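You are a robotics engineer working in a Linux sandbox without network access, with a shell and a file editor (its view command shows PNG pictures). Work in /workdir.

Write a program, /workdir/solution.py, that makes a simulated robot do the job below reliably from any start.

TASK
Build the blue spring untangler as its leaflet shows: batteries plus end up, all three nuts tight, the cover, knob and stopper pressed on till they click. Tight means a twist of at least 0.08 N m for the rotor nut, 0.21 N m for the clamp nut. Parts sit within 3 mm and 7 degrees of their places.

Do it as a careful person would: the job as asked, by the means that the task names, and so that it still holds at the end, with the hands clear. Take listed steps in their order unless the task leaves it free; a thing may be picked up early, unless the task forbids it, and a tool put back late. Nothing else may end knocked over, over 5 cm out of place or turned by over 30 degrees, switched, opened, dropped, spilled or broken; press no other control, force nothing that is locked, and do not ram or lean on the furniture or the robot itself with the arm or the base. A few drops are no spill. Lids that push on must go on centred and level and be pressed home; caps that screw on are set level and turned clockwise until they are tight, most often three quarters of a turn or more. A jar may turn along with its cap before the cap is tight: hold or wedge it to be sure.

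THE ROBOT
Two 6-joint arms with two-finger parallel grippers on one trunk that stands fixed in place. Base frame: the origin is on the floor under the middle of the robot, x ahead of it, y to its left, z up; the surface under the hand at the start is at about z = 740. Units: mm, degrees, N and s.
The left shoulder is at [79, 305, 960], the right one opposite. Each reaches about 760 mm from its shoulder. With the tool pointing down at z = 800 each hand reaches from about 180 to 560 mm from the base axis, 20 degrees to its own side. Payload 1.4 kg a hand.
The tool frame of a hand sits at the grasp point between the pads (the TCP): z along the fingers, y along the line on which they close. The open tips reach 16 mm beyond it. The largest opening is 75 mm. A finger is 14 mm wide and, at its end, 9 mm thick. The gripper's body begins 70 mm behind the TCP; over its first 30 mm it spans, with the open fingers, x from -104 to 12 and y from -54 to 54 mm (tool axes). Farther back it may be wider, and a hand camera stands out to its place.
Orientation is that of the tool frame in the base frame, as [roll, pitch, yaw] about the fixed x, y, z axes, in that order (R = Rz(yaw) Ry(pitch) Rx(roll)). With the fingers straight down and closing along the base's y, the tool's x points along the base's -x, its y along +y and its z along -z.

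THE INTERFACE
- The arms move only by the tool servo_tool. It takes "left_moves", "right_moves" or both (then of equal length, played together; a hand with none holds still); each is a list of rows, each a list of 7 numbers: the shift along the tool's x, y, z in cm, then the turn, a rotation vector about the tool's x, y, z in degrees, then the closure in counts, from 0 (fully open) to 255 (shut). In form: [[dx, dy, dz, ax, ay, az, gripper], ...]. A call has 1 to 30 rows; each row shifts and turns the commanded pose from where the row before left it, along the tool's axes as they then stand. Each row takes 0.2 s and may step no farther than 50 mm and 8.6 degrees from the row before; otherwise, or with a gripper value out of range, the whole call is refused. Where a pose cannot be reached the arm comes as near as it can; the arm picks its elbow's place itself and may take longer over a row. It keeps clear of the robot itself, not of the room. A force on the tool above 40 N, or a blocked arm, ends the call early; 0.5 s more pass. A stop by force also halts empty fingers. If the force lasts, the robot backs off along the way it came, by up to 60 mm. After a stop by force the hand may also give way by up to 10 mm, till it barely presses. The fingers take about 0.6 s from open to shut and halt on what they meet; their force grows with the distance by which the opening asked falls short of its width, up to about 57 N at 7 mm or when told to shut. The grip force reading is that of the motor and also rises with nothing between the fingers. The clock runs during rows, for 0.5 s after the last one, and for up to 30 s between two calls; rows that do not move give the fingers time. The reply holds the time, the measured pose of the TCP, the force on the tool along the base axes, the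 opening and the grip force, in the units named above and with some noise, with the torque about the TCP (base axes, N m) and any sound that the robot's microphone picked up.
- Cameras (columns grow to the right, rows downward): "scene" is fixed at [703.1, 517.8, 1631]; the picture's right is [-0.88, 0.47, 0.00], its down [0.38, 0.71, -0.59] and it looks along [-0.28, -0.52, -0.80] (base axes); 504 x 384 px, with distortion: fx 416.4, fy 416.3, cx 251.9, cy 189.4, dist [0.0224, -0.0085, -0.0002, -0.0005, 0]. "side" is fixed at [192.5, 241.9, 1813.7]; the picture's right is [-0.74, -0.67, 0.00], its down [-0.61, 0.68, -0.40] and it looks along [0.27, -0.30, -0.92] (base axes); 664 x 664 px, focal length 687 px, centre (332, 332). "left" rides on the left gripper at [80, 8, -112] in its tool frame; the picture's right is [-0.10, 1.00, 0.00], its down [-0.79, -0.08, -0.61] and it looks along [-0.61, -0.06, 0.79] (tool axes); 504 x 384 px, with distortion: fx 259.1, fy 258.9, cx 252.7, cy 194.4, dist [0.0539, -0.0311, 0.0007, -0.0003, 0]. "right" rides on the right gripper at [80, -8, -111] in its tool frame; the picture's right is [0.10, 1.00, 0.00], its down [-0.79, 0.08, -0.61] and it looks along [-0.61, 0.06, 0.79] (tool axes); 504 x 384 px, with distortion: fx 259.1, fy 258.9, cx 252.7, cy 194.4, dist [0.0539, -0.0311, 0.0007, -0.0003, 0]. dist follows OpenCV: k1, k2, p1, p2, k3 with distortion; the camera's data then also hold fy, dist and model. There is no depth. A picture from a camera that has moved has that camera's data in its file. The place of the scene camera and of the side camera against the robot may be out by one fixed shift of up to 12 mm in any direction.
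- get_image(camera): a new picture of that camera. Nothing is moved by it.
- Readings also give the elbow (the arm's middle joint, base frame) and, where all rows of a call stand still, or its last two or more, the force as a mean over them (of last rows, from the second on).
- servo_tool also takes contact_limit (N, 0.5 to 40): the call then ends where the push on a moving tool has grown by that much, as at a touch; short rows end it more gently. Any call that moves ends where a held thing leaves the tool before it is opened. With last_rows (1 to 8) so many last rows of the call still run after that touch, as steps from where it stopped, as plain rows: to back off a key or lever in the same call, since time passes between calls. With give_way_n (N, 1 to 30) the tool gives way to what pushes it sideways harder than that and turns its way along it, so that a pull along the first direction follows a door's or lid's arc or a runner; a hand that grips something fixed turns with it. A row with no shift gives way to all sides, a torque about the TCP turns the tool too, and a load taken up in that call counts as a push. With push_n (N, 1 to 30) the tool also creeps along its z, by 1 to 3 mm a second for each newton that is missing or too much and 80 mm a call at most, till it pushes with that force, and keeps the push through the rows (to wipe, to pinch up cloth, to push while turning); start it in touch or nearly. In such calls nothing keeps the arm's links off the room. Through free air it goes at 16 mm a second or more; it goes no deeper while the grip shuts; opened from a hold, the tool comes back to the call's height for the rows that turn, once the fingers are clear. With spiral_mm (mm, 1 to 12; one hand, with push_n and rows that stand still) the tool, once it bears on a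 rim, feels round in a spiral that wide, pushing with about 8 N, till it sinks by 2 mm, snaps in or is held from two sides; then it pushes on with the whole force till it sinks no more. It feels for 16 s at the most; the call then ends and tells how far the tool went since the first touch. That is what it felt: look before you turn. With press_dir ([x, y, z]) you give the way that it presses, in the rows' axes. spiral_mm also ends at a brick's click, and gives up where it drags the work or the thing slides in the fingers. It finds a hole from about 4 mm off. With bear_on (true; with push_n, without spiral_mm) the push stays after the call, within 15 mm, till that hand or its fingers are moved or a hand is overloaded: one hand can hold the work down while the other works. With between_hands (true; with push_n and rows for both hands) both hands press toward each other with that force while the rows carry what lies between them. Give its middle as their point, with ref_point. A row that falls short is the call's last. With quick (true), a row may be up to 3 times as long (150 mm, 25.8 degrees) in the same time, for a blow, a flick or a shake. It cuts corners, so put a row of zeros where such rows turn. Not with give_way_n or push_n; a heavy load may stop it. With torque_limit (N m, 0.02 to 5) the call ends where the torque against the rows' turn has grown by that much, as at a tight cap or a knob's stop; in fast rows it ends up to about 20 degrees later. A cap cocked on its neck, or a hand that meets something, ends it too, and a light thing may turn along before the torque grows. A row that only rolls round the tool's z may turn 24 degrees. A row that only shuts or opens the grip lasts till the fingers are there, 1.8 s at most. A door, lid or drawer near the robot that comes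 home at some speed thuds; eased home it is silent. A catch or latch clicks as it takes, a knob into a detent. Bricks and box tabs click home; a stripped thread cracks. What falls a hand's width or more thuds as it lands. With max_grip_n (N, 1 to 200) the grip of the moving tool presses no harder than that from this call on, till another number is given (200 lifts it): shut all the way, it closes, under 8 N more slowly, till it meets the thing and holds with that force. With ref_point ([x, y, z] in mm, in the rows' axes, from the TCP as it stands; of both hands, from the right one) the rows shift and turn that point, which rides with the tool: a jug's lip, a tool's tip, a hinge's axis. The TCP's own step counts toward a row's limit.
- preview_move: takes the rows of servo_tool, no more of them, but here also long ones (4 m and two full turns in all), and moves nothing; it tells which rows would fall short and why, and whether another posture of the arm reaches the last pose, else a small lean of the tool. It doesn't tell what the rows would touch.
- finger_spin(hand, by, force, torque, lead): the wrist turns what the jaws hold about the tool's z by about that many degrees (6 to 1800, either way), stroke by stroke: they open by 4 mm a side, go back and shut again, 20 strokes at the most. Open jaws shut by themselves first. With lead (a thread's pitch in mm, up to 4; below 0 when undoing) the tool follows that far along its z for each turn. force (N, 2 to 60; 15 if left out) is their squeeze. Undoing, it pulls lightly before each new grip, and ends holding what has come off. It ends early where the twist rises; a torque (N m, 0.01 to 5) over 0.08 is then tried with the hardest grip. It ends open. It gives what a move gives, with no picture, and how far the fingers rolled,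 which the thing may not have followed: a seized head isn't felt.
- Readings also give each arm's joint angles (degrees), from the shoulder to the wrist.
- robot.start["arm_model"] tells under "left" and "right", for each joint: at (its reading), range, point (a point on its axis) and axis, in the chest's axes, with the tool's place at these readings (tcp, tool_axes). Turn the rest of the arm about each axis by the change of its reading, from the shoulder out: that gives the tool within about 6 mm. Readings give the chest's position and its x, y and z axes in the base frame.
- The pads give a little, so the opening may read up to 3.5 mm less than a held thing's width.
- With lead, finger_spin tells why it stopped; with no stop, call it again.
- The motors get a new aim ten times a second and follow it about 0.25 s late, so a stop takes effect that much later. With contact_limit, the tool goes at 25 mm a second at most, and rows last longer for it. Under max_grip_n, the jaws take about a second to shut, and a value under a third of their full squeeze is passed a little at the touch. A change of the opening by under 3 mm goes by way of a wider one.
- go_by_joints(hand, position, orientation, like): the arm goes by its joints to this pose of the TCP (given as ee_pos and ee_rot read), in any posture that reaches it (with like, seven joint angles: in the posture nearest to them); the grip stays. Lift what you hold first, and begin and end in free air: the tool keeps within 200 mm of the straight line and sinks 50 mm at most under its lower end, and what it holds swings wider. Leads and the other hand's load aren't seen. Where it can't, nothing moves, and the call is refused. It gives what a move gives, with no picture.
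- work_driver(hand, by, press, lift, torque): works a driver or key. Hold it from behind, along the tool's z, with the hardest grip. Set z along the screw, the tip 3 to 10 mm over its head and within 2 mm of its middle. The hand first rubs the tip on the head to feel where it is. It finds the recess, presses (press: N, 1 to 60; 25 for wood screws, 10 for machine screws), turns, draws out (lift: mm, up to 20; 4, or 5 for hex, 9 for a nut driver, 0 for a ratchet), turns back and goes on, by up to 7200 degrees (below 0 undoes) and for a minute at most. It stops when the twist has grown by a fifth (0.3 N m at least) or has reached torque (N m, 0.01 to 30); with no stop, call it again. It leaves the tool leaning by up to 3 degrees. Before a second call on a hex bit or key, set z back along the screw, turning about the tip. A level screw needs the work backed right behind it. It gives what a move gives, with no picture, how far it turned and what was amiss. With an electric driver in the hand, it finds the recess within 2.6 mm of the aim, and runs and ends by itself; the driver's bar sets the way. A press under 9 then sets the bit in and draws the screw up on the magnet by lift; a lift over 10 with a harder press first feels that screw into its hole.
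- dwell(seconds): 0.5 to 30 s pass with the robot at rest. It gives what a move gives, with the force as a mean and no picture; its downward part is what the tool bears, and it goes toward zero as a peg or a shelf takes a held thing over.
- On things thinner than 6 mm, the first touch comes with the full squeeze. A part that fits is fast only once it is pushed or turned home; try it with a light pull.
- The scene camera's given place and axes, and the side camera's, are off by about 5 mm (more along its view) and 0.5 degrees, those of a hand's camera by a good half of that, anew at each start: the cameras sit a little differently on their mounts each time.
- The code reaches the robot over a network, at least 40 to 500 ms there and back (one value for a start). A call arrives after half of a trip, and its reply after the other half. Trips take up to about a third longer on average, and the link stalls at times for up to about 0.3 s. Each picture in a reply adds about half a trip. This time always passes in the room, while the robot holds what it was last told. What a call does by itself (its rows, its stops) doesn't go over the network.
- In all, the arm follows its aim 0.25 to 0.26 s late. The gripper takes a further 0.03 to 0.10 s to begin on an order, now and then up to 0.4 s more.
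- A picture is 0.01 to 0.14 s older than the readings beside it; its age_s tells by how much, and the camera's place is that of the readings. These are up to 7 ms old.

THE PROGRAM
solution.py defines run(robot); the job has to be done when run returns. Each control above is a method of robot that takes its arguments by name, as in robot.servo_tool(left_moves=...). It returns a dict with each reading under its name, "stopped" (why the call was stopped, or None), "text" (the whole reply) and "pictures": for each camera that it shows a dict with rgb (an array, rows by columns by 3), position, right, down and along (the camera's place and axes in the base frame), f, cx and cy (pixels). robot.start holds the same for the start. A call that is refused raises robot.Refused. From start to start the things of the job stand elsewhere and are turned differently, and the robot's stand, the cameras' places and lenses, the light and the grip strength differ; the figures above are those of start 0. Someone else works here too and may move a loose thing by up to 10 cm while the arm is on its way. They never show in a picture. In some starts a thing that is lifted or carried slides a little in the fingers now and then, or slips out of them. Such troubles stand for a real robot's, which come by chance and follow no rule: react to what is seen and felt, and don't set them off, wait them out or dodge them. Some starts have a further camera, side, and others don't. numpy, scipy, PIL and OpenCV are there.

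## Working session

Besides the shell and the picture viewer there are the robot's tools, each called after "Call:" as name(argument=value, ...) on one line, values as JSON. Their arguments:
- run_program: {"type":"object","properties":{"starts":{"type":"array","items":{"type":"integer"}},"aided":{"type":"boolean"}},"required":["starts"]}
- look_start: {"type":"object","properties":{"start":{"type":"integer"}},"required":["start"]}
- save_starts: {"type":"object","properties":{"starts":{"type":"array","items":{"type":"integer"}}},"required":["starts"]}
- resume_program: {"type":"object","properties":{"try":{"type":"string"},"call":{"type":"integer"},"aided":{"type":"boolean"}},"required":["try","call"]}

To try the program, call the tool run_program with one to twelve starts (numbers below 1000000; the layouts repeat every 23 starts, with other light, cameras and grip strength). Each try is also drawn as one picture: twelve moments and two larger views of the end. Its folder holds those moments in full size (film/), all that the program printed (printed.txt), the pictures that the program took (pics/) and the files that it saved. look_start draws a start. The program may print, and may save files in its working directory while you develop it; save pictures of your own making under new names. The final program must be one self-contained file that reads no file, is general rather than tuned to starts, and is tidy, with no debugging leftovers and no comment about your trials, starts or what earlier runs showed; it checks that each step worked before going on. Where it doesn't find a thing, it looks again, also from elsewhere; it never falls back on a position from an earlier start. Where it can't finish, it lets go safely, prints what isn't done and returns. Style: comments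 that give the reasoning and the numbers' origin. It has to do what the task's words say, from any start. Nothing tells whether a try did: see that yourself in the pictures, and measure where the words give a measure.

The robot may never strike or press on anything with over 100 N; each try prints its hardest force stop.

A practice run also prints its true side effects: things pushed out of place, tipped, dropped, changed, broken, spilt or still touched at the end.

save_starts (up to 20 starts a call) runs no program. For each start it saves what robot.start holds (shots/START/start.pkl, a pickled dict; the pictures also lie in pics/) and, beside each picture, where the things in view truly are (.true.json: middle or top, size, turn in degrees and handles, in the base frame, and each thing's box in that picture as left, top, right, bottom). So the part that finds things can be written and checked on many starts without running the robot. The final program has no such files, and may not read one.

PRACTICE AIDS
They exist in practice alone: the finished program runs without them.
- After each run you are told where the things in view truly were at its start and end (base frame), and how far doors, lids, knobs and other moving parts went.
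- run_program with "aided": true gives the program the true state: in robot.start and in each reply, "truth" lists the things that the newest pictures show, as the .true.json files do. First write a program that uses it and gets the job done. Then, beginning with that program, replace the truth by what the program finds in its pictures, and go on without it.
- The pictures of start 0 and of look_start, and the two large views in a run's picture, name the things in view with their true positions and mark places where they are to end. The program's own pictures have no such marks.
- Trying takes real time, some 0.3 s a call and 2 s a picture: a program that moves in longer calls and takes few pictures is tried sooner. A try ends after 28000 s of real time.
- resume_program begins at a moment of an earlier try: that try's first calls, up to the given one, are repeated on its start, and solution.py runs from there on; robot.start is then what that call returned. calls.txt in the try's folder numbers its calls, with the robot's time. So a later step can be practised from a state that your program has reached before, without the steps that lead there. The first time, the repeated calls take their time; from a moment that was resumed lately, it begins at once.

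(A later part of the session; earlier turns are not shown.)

```bash
cd /workdir && wc -l src/*.py && cat -n src/8_job.py
```

```text
   198 src/1_geometry.py
   260 src/2_shapes.py
   201 src/3_vision.py
   251 src/4_arms.py
   443 src/5_planner.py
   332 src/6_workshop.py
   309 src/7_finding.py
   470 src/8_job.py
  2464 total
     1	
     2	
     3	# ---------------------------------------------------------------- nuts
     4	
     5	class Wrench:
     6	    """A hand at work on a nut: it grips, swings round the nut's axis, opens and swings back.
     7	
     8	    So far out, the arm can't hold the hand upright, so the wrist alone can't do it. height is the nut's over its seat.
     9	    """
    10	
    11	    def __init__(self, shop, step):
    12	        self.shop, self.step, self.height, self.unseen = shop, step, step.part.T[2, 3] - step.seat[2, 3], 0
    13	        self.arm, self.G, self.opening, self.turns = shop.swing(step)
    14	        self.sinks = step.pitch * np.ptp(self.turns) / 360
    15	        shop.park(shop.other(self.arm))
    16	        self.arm.begin(self.opening)
    17	        shop.come_over(self.arm, self.tool(self.turns[0]))
    18	        self.measure()
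    19	        self.measure()
    20	
    21	    def tool(self, turns):
    22	        return self.shop.world(up(self.height) @ self.step.seat) @ Rz(turns) @ self.G
    23	
    24	    def postures(self, turns, push=0.0):
    25	        arm, axis = self.arm, self.shop.world(self.step.seat)[:3, 3]
    26	        return np.array([q + push * arm.straining(q, axis) for q in arm.joints(self.tool(turns))])
    27	
    28	    def sweep(self, turns, push=0.0):
    29	        """Aims for a swing through these headings; each leads by what the joints' friction holds back."""
    30	        way = self.postures(turns, push)
    31	        return list(way[1:] + 0.8 * np.abs(Arm.STICK) * np.tanh(10 * np.diff(way, axis=0)))
    32	
    33	    def measure(self):
    34	        """See how high the nut is on its thread and whether the base has moved, and make ready for a stroke.
    35	
    36	        Low on its thread, a nut's edges are hard to make out; but there it can hardly be anywhere else.
    37	        """
    38	        shop, arm, part = self.shop, self.arm, self.step.part
    39	        part.T = up(self.height) @ self.step.seat
    40	        shop.attend(part, (0.4, 0.4, 1.5), 0.5)
    41	        shop.belief.blur('base', spread((0.7, 0.7, 0), (0, 0, 0.7)))
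    42	        self.unseen = 0 if shop.look(arm, 0.33) or not shop.in_sight else self.unseen + 1
    43	        if self.unseen > 2:
    44	            shop.failed.append(self.tool(self.turns[0]))
    45	            raise Setback(f'the {part.kind.name} is not to be made out on its thread')
    46	        self.height = part.T[2, 3] - self.step.seat[2, 3]
    47	        arm.begin(self.opening)
    48	        if arm.miss(arm.joints(self.tool(self.turns[0])), 0.6) > 1.8:
    49	            arm.glide(self.tool(self.turns[0]), 1.8, upright=0.6)
    50	
    51	    def grip(self, squeeze, then=()):
    52	        self.arm.grip(0, squeeze, then)
    53	        if abs(self.arm.width + 1 - self.step.kind.widths[0]) > 3.5:
    54	            raise Setback(f'the fingers did not close right on the {self.step.kind.name}')
    55	
    56	    def swing_back(self):
    57	        """Open, and swing to the first heading from the one that the hand has reached."""
    58	        arm, postures = self.arm, self.postures(self.turns)
    59	        reached = np.argmin(norm(postures - arm.q))
    60	        arm.grip(self.opening, then=self.sweep(self.turns[reached::-1]) + arm.shaken([postures[0]] * 3, (1.3, 1.1, 0)))
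    61	
    62	    def strokes(self, count):
    63	        """So many strokes with a grip of 10 N, which slips short of tight; False once the nut is felt to stay behind."""
    64	        try:
    65	            for _ in range(count):
    66	                self.grip(10, self.sweep(self.turns, 1.5))
    67	                self.height = max(self.height - self.sinks, 0)
    68	                self.swing_back()
    69	        except Slip:
    70	            self.swing_back()
    71	            return False
    72	        return True
    73	
    74	    def run_down(self, goal):
    75	        """Down to this height, or till it stops."""
    76	        step, start = self.step, self.height
    77	        while self.height > goal + 0.25:
    78	            before, count = self.height, math.ceil(min(self.height - goal, max(self.height / 2, 0.7), 1.6) / self.sinks)
    79	            free = self.strokes(count)
    80	            self.measure()
    81	            if not free or before - self.height < 0.35 * count * self.sinks:
    82	                break
    83	        if self.height > 2:
    84	            if start - self.height < 0.5 and self.height > 5:
    85	                step.part.fitted, step.part = False, None
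    86	            raise Setback(f'the {step.kind.name} does not run down')
    87	        step.down = True
    88	
    89	    def tighten(self):
    90	        """Turn in small steps with the hardest grip, reading the twist at each, with the friction shaken out.
    91	
    92	        A push of 8 N keeps the base from turning along; the strokes are short in case it does.
    93	        """
    94	        arm, step = self.arm, self.step
    95	        for _ in range(8):
    96	            twists = [0.0]
    97	            with contextlib.suppress(Slip):
    98	                self.grip(200)
    99	                for q in self.postures(self.turns[0] - np.arange(0, 30.1, 2), 8):
   100	                    arm.send(arm.shaken([q] * 5, (1.5, 1.4, 1.2, 1.05, 0)))
   101	                    twists.append(arm.reply[arm.hand + '_ft_torque'][2])
   102	                    if self.enough(twists):
   103	                        step.tight = True
   104	                        break
   105	                arm.send([arm.q])
   106	            self.swing_back()
   107	            if not step.tight and np.mean(twists[-6:]) < 0.07:
   108	                self.strokes(math.ceil(0.25 / self.sinks))
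   109	            self.measure()
   110	            if step.tight:
   111	                return
   112	        raise Setback(f'the {step.kind.name} does not get tight')
   113	
   114	    def enough(self, twists):
   115	        """A free nut reads 0.03 N m, and one reading scatters by 0.04; the mean of the last few must prove the twist."""
   116	        return any(np.mean(twists[-n:]) - 0.03 - 0.14 / math.sqrt(n) > 1.15 * self.step.torque for n in range(2, len(twists) + 1))
   117	
   118	
   119	# ---------------------------------------------------------------- the job
   120	
   121	class Job(Finder):
   122	    """The handling of the parts. missed is where a part was last known before it went missing."""
   123	
   124	    def __init__(self, robot):
   125	        super().__init__(robot)
   126	        self.held_width, self.missed, self.upset = 0, None, False
   127	
   128	    def lose(self, why):
   129	        self.parts.remove(self.focus)
   130	        self.fallen += [self.focus.kind] * bool(self.holder)
   131	        for step in self.steps:
   132	            step.part = None if step.part is self.focus else step.part
   133	        self.missed, self.focus, self.holder = self.focus.middle(), None, None
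   134	        return Setback(why)
   135	
   136	    def take(self, part, carry):
   137	        arm = carry.arm
   138	        part.T = inv(self.belief.base()) @ carry.start
   139	        self.attend(part, (2.5, 2.5, 0.6), np.array([0.5, 0.5, 2]))
   140	
   141	        def goal():
   142	            return self.anchor().T @ carry.reach
   143	
   144	        arm.begin(carry.opening)
   145	        self.come_over(arm, goal())
   146	        for height in (18, 0, 0):
   147	            if not self.look(arm, 0.45) and self.in_sight:
   148	                self.failed.append(goal())
   149	                raise self.lose(f'the {part.kind.name} is not where it was')
   150	            if arm.miss(arm.joints(up(height) @ goal()), 0.9) > 1.9:
   151	                arm.glide(up(height) @ goal(), 2.5 if height else 1.4, upright=0.4 if height else 0.9)
   152	        arm.grip(0, 30)
   153	        if not -4.5 < arm.width - carry.width < 2.5:
   154	            self.failed.append(goal())
   155	            arm.grip(carry.opening)
   156	            raise Setback(f'the fingers did not close right on the {part.kind.name}')
   157	        # the pads centre and square the part; along them it stays as it was, and a round one may roll between them
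   158	        off = untwist(inv(arm.tool().T) @ goal()) * [1, 0, 1, 0, 1, 0]
   159	        self.holder, self.offset, self.held_width = arm, inv(carry.G), arm.width
   160	        self.belief.reset('part', twist(off), spread((1.5, 0.4, 1.5), (1, 2, 1)))
   161	        if part.kind.fold and len(part.kind.widths) > 6:
   162	            self.belief.blur('part', adjoint(self.offset) @ spread(0, (0, 0, 4)) @ adjoint(self.offset).T)
   163	        arm.glide(up(RISE) @ arm.tool().T, 5)
   164	        self.look(arm)
   165	
   166	    def bringing(self, T):
   167	        """The tool pose that puts the held part at T in the base's frame."""
   168	        return self.world(T) @ inv(self.anchor().T) @ self.holder.tool().T
   169	
   170	    def carry_over(self, T, height):
   171	        height = self.come_over(self.holder, self.bringing(T), height)
   172	        self.belief.blur('part', spread((1, 0.1, 1), (0.2, 1.5, 0.2)))
   173	        return height
   174	
   175	    def watch(self, T, heights):
   176	        """Send the other arm to where it sees the held part at the first of these heights over T, and is clear at all."""
   177	        arm, watcher = self.holder, self.other(self.holder)
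   178	        low = self.focus.kind.points[self.focus.kind.points[:, 2] < 20][::5]
   179	        points = move(self.world(up(heights[0]) @ T), low)
   180	        postures = [arm.joints(up(z) @ self.bringing(T)) for z in heights] + [arm.q]
   181	        postures = [q for q in postures if np.isfinite(q).all()]
   182	        ray = points.mean(0) - arm.camera(postures[0]).T[:3, 3]
   183	        for _ in range(3):
   184	            q = self.vantage(watcher, points, (25, 15, 38), (260, 310, 360, 420), [ray * [1, 1, 0]], postures)[1]
   185	            with contextlib.suppress(Setback):
   186	                if q is not None:
   187	                    watcher.opening = 75
   188	                    self.travel(watcher, q)
   189	                return
   190	
   191	    def look_twice(self, last):
   192	        """Pictures from both hands; whether either shows the part in focus."""
   193	        seen, base_seen = self.look(self.other(last)), self.base_seen
   194	        seen = self.look(last) or seen
   195	        if not (base_seen or self.base_seen):
   196	            raise Setback('the base is not where it was')
   197	        return seen
   198	
   199	    def align(self, T, within):
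   200	        """Bring the held part to T by what both cameras show."""
   201	        arm, kind = self.holder, self.focus.kind
   202	        for attempt in range(4):
   203	            if not self.look_twice(arm):
   204	                raise Setback(f'the {kind.name} is not to be made out in the hand')
   205	            error = untwist(inv(T) @ self.placed())
   206	            tilt, rim = math.degrees(norm(error[3:5])), abs(error[5]) * kind.radius * (kind.fold in (1, 2))
   207	            if max(norm(error[:2]), abs(error[2]) / 3, tilt, rim * 2) < within * (1 + attempt / 4):
   208	                return
   209	            arm.glide(self.bringing(T), within)
   210	
   211	    def height(self, seat):
   212	        return self.placed()[2, 3] - seat[2, 3]
   213	
   214	    def bear(self, T, forces, radii=0.0):
   215	        self.holder.bear(self.bringing(T), self.world(T)[:3, 3], forces, radii, 1.5 * (self.focus.kind.fold > 0))
   216	
   217	    def insert(self, step, seat):
   218	        """Down into the seat; for a part that clicks or screws, only as far as it goes by itself."""
   219	        arm = self.holder
   220	        under = self.obstacles(self.focus)
   221	        under = under[norm(under[:, :2] - self.world(seat)[:2, 3]) < step.kind.radius - 2]
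   222	        clear = under[:, 2].max() - self.world(seat)[2, 3] + 8
   223	        hover, catch = step.depth + 6, up(step.depth - 1) @ seat
   224	        beside = shift(step.beside, 0, 0) @ seat
   225	        top = self.carry_over(beside, max(RISE, clear))
   226	        self.watch(seat, (hover, 0))
   227	        self.align(up(top) @ beside, 3)
   228	        if clear > hover + 5:
   229	            arm.glide(self.bringing(up(clear) @ beside), 1.5)
   230	            self.align(up(clear) @ beside, 1.8)
   231	        if step.beside:
   232	            arm.glide(self.bringing(up(hover) @ beside), 1.5, 6)
   233	        caught, arm.heard = step.depth - min(3, 0.55 * step.depth), ''
   234	        for attempt in range(4):
   235	            arm.glide(self.bringing(up(hover) @ seat), 1.5, 6)
   236	            self.align(up(hover) @ seat, 1.5)
   237	            self.bear(catch, np.r_[np.linspace(0, 2.2, 10), [2.2] * 4], 1.5 * np.sin(np.linspace(0, math.pi, 14)))
   238	            if self.height(seat) > caught:
   239	                self.bear(catch, np.interp(range(54), [0, 30, 48], [0.8, 1.2, 2.5]), np.interp(range(54), [0, 30, 50], [1, 5, 0]))
   240	            self.belief.blur('base', spread((0.5, 0.5, 0), (0, 0, 0.2)))
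   241	            if self.height(seat) < caught or step.torque and attempt:
   242	                if step.torque:
   243	                    return self.bear(up(self.height(seat)) @ seat, [2, 3, 4, 4, 4, 4])
   244	                self.bear(seat, [0.5, 1, 1.5, 2, 2, 2])
   245	                if self.height(seat) > 1.5 and not step.click:
   246	                    self.bear(seat, [4] * 18, 3 * np.sin(np.linspace(0, math.pi, 18)))
   247	                if self.height(seat) < 1.5 or step.click:
   248	                    return
   249	        self.failed.append(self.bringing(seat))
   250	        raise Setback(f'the {step.kind.name} does not go in')
   251	
   252	    def press(self, seat):
   253	        """Harder and harder, circling a little in between in case the part sits on a rim, until the click."""
   254	        arm = self.holder
   255	        for force, radius in ((4, 0), (7, 0), (7, 2), (10, 0), (10, 3), (13, 0), (13, 2), (16, 0), (16, 3), (20, 0), (25, 0)):
   256	            if arm.clicked():
   257	                return
   258	            aim = shift(*(self.placed() - seat)[:2, 3] / 2, 0) @ seat
   259	            try:
   260	                self.bear(aim, np.minimum(force, force - 2 + np.arange(14 if radius else 5)),
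   261	                          radius * np.sin(np.linspace(0, math.pi, 14 if radius else 5)))
   262	            except Setback:
   263	                if not arm.clicked():
   264	                    raise
   265	        if not arm.clicked():
   266	            raise Setback(f'the {self.focus.kind.name} does not click')
   267	
   268	    def let_go(self, opening):
   269	        arm = self.holder
   270	        arm.sag = np.zeros(6)
   271	        arm.send([arm.q])
   272	        self.placed()
   273	        self.attend(self.focus, (1.2, 1.2, 2), np.array([2, 2, 3]))
   274	        arm.grip(opening)
   275	        self.withdraw(arm)
   276	
   277	    def set_down(self, T, opening):
   278	        arm = self.holder
   279	        self.carry_over(T, RISE)
   280	        self.look(arm)
   281	        arm.glide(up(6) @ self.bringing(T), 2)
   282	        self.bear(T, [0.5, 1, 1, 1])
   283	        self.let_go(opening)
   284	        self.focus = None
   285	
   286	    def put_away(self):
   287	        """Set the held part down on a free spot, with the grip as it is."""
   288	        arm, part = self.holder, self.focus
   289	        try:
   290	            self.withdraw(arm)
   291	        except Setback:
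   292	            if any(step.has(part) for step in self.steps):
   293	                return self.let_go(self.held_width + 8)  # it is stuck fast, and would drag the base along
   294	            raise
   295	        self.look(arm)
   296	        G, obstacles = inv(self.anchor().T) @ arm.tool().T, self.obstacles(part)
   297	        rest = max(part.kind.rests, key=lambda rest: rest[2, :3] @ self.placed()[2, :3])
   298	        poses = [self.world(spot) @ Rz(yaw) @ rest
   299	                 for spot in self.spots(part, obstacles) + self.pedestal(part) for yaw in range(0, 360, 15)]
   300	        site = Site(arm, part.kind, poses, G[None], np.array([self.held_width + 1]), obstacles)
   301	        while np.isnan(site.opening[np.argmin(site.cost)]):
   302	            site.check(np.argmin(site.cost))
   303	        k = np.argmin(site.cost)
   304	        if np.isinf(site.cost[k]):
   305	            raise Setback(f'no place to put the {part.kind.name}')
   306	        self.set_down(inv(self.belief.base()) @ poses[k], site.opening[k])
   307	
   308	    def find_in_seat(self, part, arm):
   309	        """Make out a part that was let go in its seat: from where the hands are, else from two other sides."""
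   310	        if arm and self.look_twice(arm):
   311	            return
   312	        self.attend(part, (1.5, 1.5, 3), np.array([3, 3, 4]))
   313	        views, seen = [], False
   314	        for elevations in ((50, 35), (30, 45)):
   315	            views.append(self.visit(part.points()[::12], elevations, (170, 220, 280, 340), views))
   316	            seen = self.see_focus(views[-1]).good or seen
   317	        if not seen:
   318	            raise self.lose(f'the {part.kind.name} is not to be seen in its place')
   319	
   320	    def confirm(self, step, arm=None):
   321	        """See that a part let go in its seat sits right; if not, it counts as a loose part again."""
   322	        part, seat, fold = step.part, self.seat(step), step.kind.fold
   323	        self.find_in_seat(part, arm)
   324	        x, y, z = (part.T - seat)[:3, 3]
   325	        turned = abs(wrap(bearing(part.T[:, 0]) - bearing(seat[:, 0]), 360 / fold)) if fold else 0
   326	        if math.hypot(x, y) > 4 or abs(z) > (step.depth if step.pitch else 2.5) or lean(part.T) > 5.5 or turned > 6:
   327	            step.part = None
   328	            raise Setback(f'the {part.kind.name} does not sit right')
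   329	        part.T = shift(*part.T[:2, 3], seat[2, 3] + z * bool(step.pitch)) @ Rz(bearing(part.T[:, 0]))
   330	        part.fitted, self.focus = True, None
   331	
   332	    def screw(self, step):
   333	        """Run a nut down, and tighten it once all of its kind are on: a clamp nut alone would tip the plate."""
   334	        wrench = Wrench(self, step)
   335	        alone = any(other.kind is step.kind and not other.part for other in self.steps)
   336	        wrench.run_down(0.5 if alone else -0.6)
   337	        if not alone:
   338	            wrench.tighten()
   339	        self.withdraw(wrench.arm)
   340	        self.focus = None
   341	
   342	    def shift_aside(self, part, carry):
   343	        if carry is None:
   344	            raise Setback(f'no grip on the {part.kind.name}')
   345	        end = inv(self.belief.base()) @ carry.end
   346	        self.take(part, carry)
   347	        self.set_down(end, carry.release)
   348	
   349	    def advance(self, step):
   350	        """The next thing to do for this step: a carry, a look at the seat, or the turning of a nut."""
   351	        if step.part:
   352	            return self.screw(step) if step.part.fitted else self.confirm(step)
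   353	        part = min((part for part in self.parts if part.kind is step.kind and not part.fitted),
   354	                   key=lambda part: lean(part.T) // 30 - 9 * step.has(part))
   355	        part = part if step.has(part) else self.inspect(part)
   356	        other, carry, final = self.plan(part, step)
   357	        if not final:
   358	            return self.shift_aside(other, carry)
   359	        seat = inv(self.belief.base()) @ carry.end
   360	        self.take(part, carry)
   361	        self.insert(step, seat)
   362	        if step.click:
   363	            self.press(seat)
   364	        step.part = part
   365	        self.let_go(carry.release)
   366	        self.confirm(step, carry.arm)
   367	
   368	    def clear_hands(self):
   369	        for arm in sorted(self.arms, key=lambda arm: arm is self.holder):
   370	            arm.take_aim()
   371	            if arm is self.holder and arm.width < self.held_width - 3:
   372	                print(self.lose(f'the {self.focus.kind.name} has slipped from the fingers'))
   373	            if arm is self.holder:
   374	                self.put_away()
   375	            if arm.opening < arm.width - 2:
   376	                arm.grip(min(arm.width + 8, 75))
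   377	            self.park(arm)
   378	        self.focus = None
   379	
   380	    def recover(self):
   381	        """With the hands empty and clear, see where the base and any missing part have got to."""
   382	        self.clear_hands()
   383	        before, T = self.belief.base(), self.spot_base(self.robot.get_image(camera='scene')['pictures']['scene'])
   384	        if T is not None and norm(untwist(inv(before) @ T) * [1, 1, 1, 0, 0, 300]) > 25:
   385	            self.belief.reset('base', T, spread((15, 15, 0), (0, 0, 2)))
   386	            self.rebase(before)
   387	            self.visit(BASE.points(40), (55,), (400,), [])
   388	        if self.surveyed and self.missing():
   389	            self.search([], self.missed)
   390	
   391	    def persist(self, task, done, tries):
   392	        """Repeat a task until it is done, clearing up after each setback; a search with nothing to choose from is one too."""
   393	        for _ in range(tries):
   394	            try:
   395	                if self.upset:
   396	                    self.recover()
   397	                    self.upset = False
   398	                if done():
   399	                    return True
   400	                task()
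   401	            except (Setback, ValueError, self.robot.Refused) as setback:
   402	                print(setback)
   403	                self.upset = True
   404	        return done()
   405	
   406	    def pull_base(self):
   407	        """Pull the base clear of a part that is shut in behind it; parts that stand in its way go first."""
   408	        way, swept, hit = self.slide(self.shut_in())
   409	        if hit:
   410	            part = self.inspect(hit[0])
   411	            return self.shift_aside(part, self.aside(part, self.obstacles(part), move(self.belief.base(), swept)))
   412	        carry = self.hauling(way)
   413	        if carry is None or norm(way) < 10:
   414	            raise Setback('no way to make room behind the base')
   415	        arm = carry.arm
   416	        arm.begin(carry.opening)
   417	        self.come_over(arm, self.world(HANDLE_PLACE) @ carry.G)
   418	        for height in (18, 0):
   419	            self.see_base(arm.view())
   420	            arm.glide(self.world(up(height) @ HANDLE_PLACE) @ carry.G, 2)
   421	        arm.grip(0)
   422	        before, start = self.belief.base(), arm.tool().T
   423	        try:
   424	            arm.pull(before[:3, :3] @ way)
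   425	        finally:
   426	            T = arm.tool().T @ inv(start) @ self.world(HANDLE_PLACE)
   427	            self.belief.value['base'] = shift(*T[:2, 3], TABLE + DECK) @ Rz(bearing(T[:, 0])) @ inv(HANDLE_PLACE)
   428	            self.belief.blur('base', spread((4, 4, 0), (0, 0, 4)))
   429	            self.rebase(before)
   430	        arm.grip(carry.opening)
   431	        self.withdraw(arm)
   432	        self.visit(BASE.points(40), (55,), (330, 400), [])
   433	
   434	    def make_room(self):
   435	        part = self.inspect(self.hemmed_in())
   436	        self.shift_aside(part, self.aside(part, self.obstacles(part)))
   437	
   438	    def do(self, step):
   439	        if not self.persist(lambda: self.advance(step), step.done, 12):
   440	            raise Hopeless(f'the {step.kind.name} would not go in')
   441	        like = [other for other in self.steps if other.kind is step.kind]
   442	        for nut in like if step is like[-1] else ():
   443	            if not self.persist(lambda: self.screw(nut), lambda: nut.tight, 4):
   444	                raise Hopeless(f'the {step.kind.name} would not get tight')
   445	
   446	    def build(self):
   447	        if not self.persist(self.survey, lambda: self.surveyed, 3):
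   448	            raise Hopeless('the parts were not found')
   449	        self.persist(self.pull_base, lambda: not self.shut_in(), 5)
   450	        self.persist(self.make_room, lambda: not self.hemmed_in(), 4)
   451	        for step in self.steps:
   452	            self.do(step)
   453	
   454	    def finish(self):
   455	        """Set down whatever is held, draw both hands back, and tell what is left to do."""
   456	        for _ in range(3):
   457	            with contextlib.suppress(Setback):
   458	                self.clear_hands()
   459	                break
   460	        left = [step.kind.name + ' (not tight)' * step.done() for step in self.steps if not (step.done() and step.tight)]
   461	        print('Not done: ' + ', '.join(left) if left else 'The untangler is built.')
   462	
   463	
   464	def run(robot):
   465	    job = Job(robot)
   466	    try:
   467	        job.build()
   468	    except Hopeless as reason:
   469	        print('Giving up:', reason)
   470	    job.finish()
```

```bash
cd /workdir && cat -n src/4_arms.py
```

```text
     1	
     2	
     3	# ---------------------------------------------------------------- what is believed
     4	
     5	class Estimate:
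     6	    """A pose T, and how its twist depends (J) on the errors of the belief."""
     7	
     8	    def __init__(self, T, J):
     9	        self.T, self.J = T, J
    10	
    11	    def __matmul__(self, other):
    12	        T, J = (other.T, other.J) if isinstance(other, Estimate) else (other, 0)
    13	        return Estimate(self.T @ T, adjoint(inv(T)) @ self.J + J)
    14	
    15	    def inv(self):
    16	        return Estimate(inv(self.T), -adjoint(self.T) @ self.J)
    17	
    18	
    19	class Belief:
    20	    """A Kalman filter over named values, each of them a pose or six angles."""
    21	
    22	    def __init__(self, *names):
    23	        self.rows = {name: slice(6 * k, 6 * k + 6) for k, name in enumerate(names)}
    24	        self.value, self.P = dict.fromkeys(names, np.eye(4)), np.zeros((6 * len(names),) * 2)
    25	
    26	    def __getitem__(self, name):
    27	        return Estimate(self.value[name], np.eye(len(self.P))[self.rows[name]])
    28	
    29	    def base(self):
    30	        return self.value['base']
    31	
    32	    def blur(self, name, doubt, keep=1.0):
    33	        rows = self.rows[name]
    34	        self.P[rows] *= keep
    35	        self.P[:, rows] *= keep
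    36	        self.P[rows, rows] += doubt
    37	
    38	    def reset(self, name, value, doubt):
    39	        self.value[name] = value
    40	        self.blur(name, doubt, 0.0)
    41	
    42	    def doubt(self, estimate):
    43	        return estimate.J @ self.P @ estimate.J.T
    44	
    45	    def learn(self, predict, fit, doubt):
    46	        """Take in a fit that began from predict() with this doubt; large corrections need a second pass."""
    47	        J, done = predict().J, np.zeros(len(self.P))
    48	        gain = self.P @ J.T @ np.linalg.inv(doubt)
    49	        for _ in range(3):
    50	            change = gain @ (untwist(inv(predict().T) @ fit.T) + J @ done) - done
    51	            done += change
    52	            for name, rows in self.rows.items():
    53	                old = self.value[name]
    54	                self.value[name] = old + np.degrees(change[rows]) if old.ndim == 1 else old @ twist(change[rows])
    55	        self.P -= self.P @ J.T @ np.linalg.solve(np.eye(6) + fit.H @ doubt, fit.H @ J @ self.P)
    56	        self.P = (self.P + self.P.T) / 2
    57	
    58	
    59	# ---------------------------------------------------------------- an arm
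    60	
    61	class Arm:
    62	    """Moves one arm by its joints. q are the joint angles as read, aim the pose last asked for.
    63	
    64	    The joints are springs with friction; STIFFNESS (N mm per radian) and STICK (degrees that a joint stays behind)
    65	    were measured on the robot. Shaking the aim to and fro by a little more than STICK frees them.
    66	    The belief holds the arm's errors: it reads its joints wrong by fixed offsets, its camera sits a little off
    67	    on the hand (mount), and what is left over (play) changes as the arm moves.
    68	    """
    69	
    70	    STIFFNESS = np.array([80e3, 80e3, 80e3, 10e3, 10e3, 10e3])
    71	    STICK = np.array([0.26, 0.82, -0.55, 0.6, 0.55, 0.45])
    72	    DYING = (1.8, 1.8, 1.7, 1.6, 1.5, 1.35, 1.2, 1.05, 0)
    73	    PLAY = spread(0.8, 0.25)
    74	    FINGER = Mesh(*[box(*b) for b in STAIR]).points(11)
    75	    CLOUDS = (FINGER, FINGER * [1, -1, 1], Mesh(*[box(*b) for b in BODY]).points(18), FOREARM_MESH.points(35), WRIST_MESH.points(30))
    76	
    77	    def __init__(self, robot, belief, hand, listener):
    78	        self.robot, self.belief, self.hand, self.side = robot, belief, hand, 1 if hand == 'left' else -1
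    79	        self.opening, self.squeeze, self.aim, self.sag, self.q, self.listener = 75, 200, None, np.zeros(6), None, listener
    80	        self.note(robot.start)
    81	        self.lens = inv(self.reading(robot.start)) @ camera_pose(robot.start['pictures'][hand])
    82	        belief.reset((hand, 'offsets'), np.zeros(6), np.diag(np.radians([1, 1, 1, 2.5, 2.5, 2.5]) ** 2))
    83	        belief.reset((hand, 'mount'), np.eye(4), spread(3, 0.35))
    84	        belief.reset((hand, 'play'), np.eye(4), self.PLAY)
    85	
    86	    def reading(self, reply):
    87	        return pose(Rotation.from_euler('xyz', reply[self.hand + '_ee_rot'], degrees=True).as_matrix(), reply[self.hand + '_ee_pos'])
    88	
    89	    def note(self, reply):
    90	        self.reply, self.width = reply, reply[self.hand + '_width']
    91	        self.arrive(self.reading(reply))
    92	        self.listener(reply, self.reading(reply)[:3, 3])
    93	
    94	    def arrive(self, T):
    95	        """What was known of the play fades over about 120 mm or 25 degrees; the shoulder's yaw has backlash besides."""
    96	        q = backward(self.side, T)
    97	        if np.isnan(q).any():
    98	            return
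    99	        if self.q is not None:
   100	            step, name = untwist(inv(forward(self.side, self.q)) @ T), (self.hand, 'play')
   101	            keep = math.exp(-norm(step[:3]) / 120 - math.degrees(norm(step[3:])) / 25)
   102	            slack = self.tool().J[:, self.belief.rows[self.hand, 'offsets']][:, 0] * math.radians(min(abs(q[0] - self.q[0]), 0.15))
   103	            self.belief.value[name] = twist(keep * untwist(self.belief.value[name]))
   104	            self.belief.blur(name, (1 - keep ** 2) * self.PLAY + np.outer(slack, slack), keep)
   105	        self.q = q
   106	
   107	    def tool(self, q=None):
   108	        """Where the tool truly is, now or at the reading q."""
   109	        offsets = self.belief[self.hand, 'offsets']
   110	        true = (self.q if q is None else q) + offsets.T
   111	        T = forward(self.side, true)
   112	        J = np.kron(np.eye(2), T[:3, :3].T) @ jacobian(self.side, true, T[:3, 3])
   113	        return Estimate(T, J @ offsets.J) @ self.belief[self.hand, 'play']
   114	
   115	    def camera(self, q=None):
   116	        return self.tool(q) @ self.lens @ self.belief[self.hand, 'mount']
   117	
   118	    def joints(self, T):
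   119	        """The readings at which the tool truly has the pose (or poses) T."""
   120	        return backward(self.side, T @ inv(self.belief.value[self.hand, 'play']), BENT) - self.belief.value[self.hand, 'offsets']
   121	
   122	    def frames(self, q):
   123	        frames = chain(self.side, q + self.belief.value[self.hand, 'offsets'])
   124	        return frames[-1] @ self.belief.value[self.hand, 'play'], frames[2], frames[3]
   125	
   126	    def mesh(self, q=None):
   127	        tool, elbow, wrist = self.frames(self.q if q is None else q)
   128	        return (fingers(self.width) + PALM).at(tool) + FOREARM_MESH.at(elbow) + WRIST_MESH.at(wrist)
   129	
   130	    def points(self, q=None):
   131	        tool, elbow, wrist = self.frames(self.q if q is None else q)
   132	        jaw = shift(0, self.width / 2, 0)
   133	        return np.vstack([move(T, cloud) for T, cloud in zip((tool @ jaw, tool @ inv(jaw), tool, elbow, wrist), self.CLOUDS)])
   134	
   135	    def view(self):
   136	        reply = self.robot.get_image(camera=self.hand)
   137	        view = View(reply['pictures'][self.hand])
   138	        self.listener(reply, view.T[:3, 3])
   139	        self.arrive(view.T @ inv(self.lens))
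   140	        view.arm, view.q, view.T = self, self.q, self.camera().T
   141	        return view
   142	
   143	    def take_aim(self):
   144	        """Set the aim to where the arm is. Rows count from it; it is not known after a stop, and drifts over many rows."""
   145	        q, s, T = self.q, self.side, forward(self.side, self.q)
   146	        with contextlib.suppress(self.robot.Refused):
   147	            self.note(self.robot.go_by_joints(
   148	                hand=self.hand, position=T[:3, 3].tolist(), like=[-s * q[0], q[1], 0, q[2], q[3], 90 + s * q[4], s * q[5]],
   149	                orientation=Rotation.from_matrix(T[:3, :3]).as_euler('xyz', degrees=True).tolist()))
   150	        self.aim = forward(self.side, self.q) if self.reply.get('stopped') else T
   151	
   152	    def begin(self, opening):
   153	        """A fresh start with an empty hand, whose fingers go to this opening with the next move."""
   154	        self.opening, self.aim, self.sag = opening, None, np.zeros(6)
   155	
   156	    def send(self, way, pace=1.0, **options):
   157	        """Aim at these joint angles in turn, a row or more for each; pace 1 is 40 mm or 8 degrees a row."""
   158	        if self.aim is None:
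   159	            self.take_aim()
   160	        aims, last = [], backward(self.side, self.aim)
   161	        for q in way:
   162	            far = max(norm(jacobian(self.side, x, forward(self.side, x)[:3, 3])[:3] @ np.radians(q - last)) for x in (last, q))
   163	            turn = max(norm(jacobian(self.side, x, 0)[3:] @ (q - last)) for x in (last, q))
   164	            n = max(math.ceil(max(far / 40, turn / 8.2, np.abs(q - last).max() / 10) / pace), 1)
   165	            aims += [forward(self.side, last + (q - last) * k / n) for k in range(1, n + 1)]
   166	            last = q
   167	        steps = [untwist(inv(a) @ b) for a, b in zip([self.aim] + aims, aims)]
   168	        rows = [np.r_[x[:3] / 10, np.degrees(x[3:])].round(5).tolist() + [round(255 * max(1 - self.opening / 75, 0))] for x in steps]
   169	        for first in range(0, len(rows), 30):
   170	            self.note(self.robot.servo_tool(**{self.hand + '_moves': rows[first:first + 30]}, max_grip_n=self.squeeze, **options))
   171	            trouble = self.reply['stopped'] or 'would meet' in self.reply['text'] and 'it would meet the robot'
   172	            if trouble:
   173	                self.aim = None
   174	                raise (Slip if 'left the tool' in trouble else Setback)(f'the {self.hand} arm was stopped: {trouble}')
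   175	            self.aim = aims[:first + 30][-1]
   176	
   177	    def shaken(self, way, strengths):
   178	        """The shoulder's friction grows with its load, by about a third from a middling to a full reach."""
   179	        stick = self.STICK * [1, np.clip(0.7 + way[-1][1] / 80, 0.8, 1.35), 1, 1, 1, 1]
   180	        return [q + stick * strength * (-1) ** k for k, (q, strength) in enumerate(zip(way, strengths))]
   181	
   182	    def miss(self, q, upright=0.4):
   183	        """How far the tool is from where it would be at the reading q (mm); height counts by the factor upright."""
   184	        return norm((forward(self.side, q) - forward(self.side, self.q))[:3, 3] * [1, 1, upright])
   185	
   186	    def settle(self, q, within, via=(), pace=1.0, upright=0.4):
   187	        """Come to rest at the reading q, in free air.
   188	
   189	        Each try scatters by 0.7 mm sideways and up to 3 mm in height; the mean of what is missing, as under a
   190	        part's weight, is added to the aim.
   191	        """
   192	        for attempt in range(4):
   193	            self.send([x + self.sag for x in list(via) + self.shaken([q] * 9, self.DYING)], pace)
   194	            via, self.sag = (), np.clip(self.sag + (q - self.q) / (2 + attempt / 2), -1.2, 1.2)
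   195	            if self.miss(q, upright) < within * (1 + attempt / 6):
   196	                return
   197	        if self.miss(q) > within + 4:
   198	            self.aim = None
   199	            raise Setback(f'the {self.hand} arm stays {self.miss(q):.0f} mm from where it is sent')
   200	
   201	    def line(self, T, step=8.0):
   202	        """Readings along the straight way from here to the tool pose T."""
   203	        here = self.tool().T
   204	        x = untwist(inv(here) @ T)
   205	        n = math.ceil(max(norm(x[:3]), 150 * norm(x[3:])) / step + 1e-6)
   206	        way = self.joints(np.array([here @ twist(x * k / n) for k in range(1, n + 1)]))
   207	        if not np.isfinite(way).all():
   208	            raise Setback('out of reach')
   209	        return way
   210	
   211	    def glide(self, T, within, step=8.0, upright=0.4):
   212	        """Straight to the tool pose T, shaking on the way so that friction doesn't bend the line."""
   213	        way = self.line(T, step)
   214	        self.settle(way[-1], within, self.shaken(way, [1.4] * (len(way) - 1)), upright=upright)
   215	
   216	    def grip(self, opening, squeeze=200, then=()):
   217	        """Move the fingers while the arm stands still; then it may go on along a way."""
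   218	        self.opening, self.squeeze = opening, squeeze
   219	        if self.aim is None:
   220	            self.take_aim()
   221	        self.send([backward(self.side, self.aim), *then])
   222	
   223	    def straining(self, q, point, direction=(0, 0, -1)):
   224	        """How far the aim must lie beyond the posture q for each newton of a push at this point."""
   225	        return np.degrees(direction @ jacobian(self.side, q, point)[:3] / self.STIFFNESS)
   226	
   227	    def bear(self, T, point, forces, radii=0.0, wiggle=0.0):
   228	        """Go straight down to the tool pose T, then push down at the point with these forces, a row for each.
   229	
   230	        Meanwhile the aim circles at these radii, and turns to and fro about the point by wiggle degrees for
   231	        each mm of them. An aim that simply lay deeper would push the part outward as well.
   232	        """
   233	        turn, radii = np.arange(len(forces)) * 0.75, radii * np.ones(len(forces))
   234	        round_ = self.joints(np.array([shift(*point + [r * math.cos(a), r * math.sin(a), 0]) @ Rz(wiggle * r * math.sin(0.6 * a))
   235	                                       @ shift(*-point) @ T for r, a in zip(radii, turn)]))
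   236	        way = np.vstack([self.line(T, 4), round_ + np.outer(forces, self.straining(self.q, point))])
   237	        if not np.isfinite(way).all():
   238	            raise Setback('out of reach')
   239	        self.send(self.shaken(way + self.sag, [1.4] * (len(way) - 1) + [0]), 0.9)
   240	
   241	    def pull(self, way):
   242	        """Drag what the hand holds along this straight way; the pull grows by a newton whenever it stalls."""
   243	        start, ahead, gone, force = self.tool().T, unit(way), 0, 1
   244	        while gone < norm(way) - 3:
   245	            if force > 20:
   246	                raise Setback('the base does not slide')
   247	            q = self.joints(shift(*ahead * min(gone + 4, norm(way))) @ start)
   248	            self.send(self.shaken([q + force * self.straining(q, start[:3, 3], ahead)] * 5, (1.5, 1.4, 1.2, 1.05, 0)))
   249	            before, gone = gone, (self.tool().T - start)[:3, 3] @ ahead
   250	            force += gone - before < 1.5
   251	        self.send([self.q])
```

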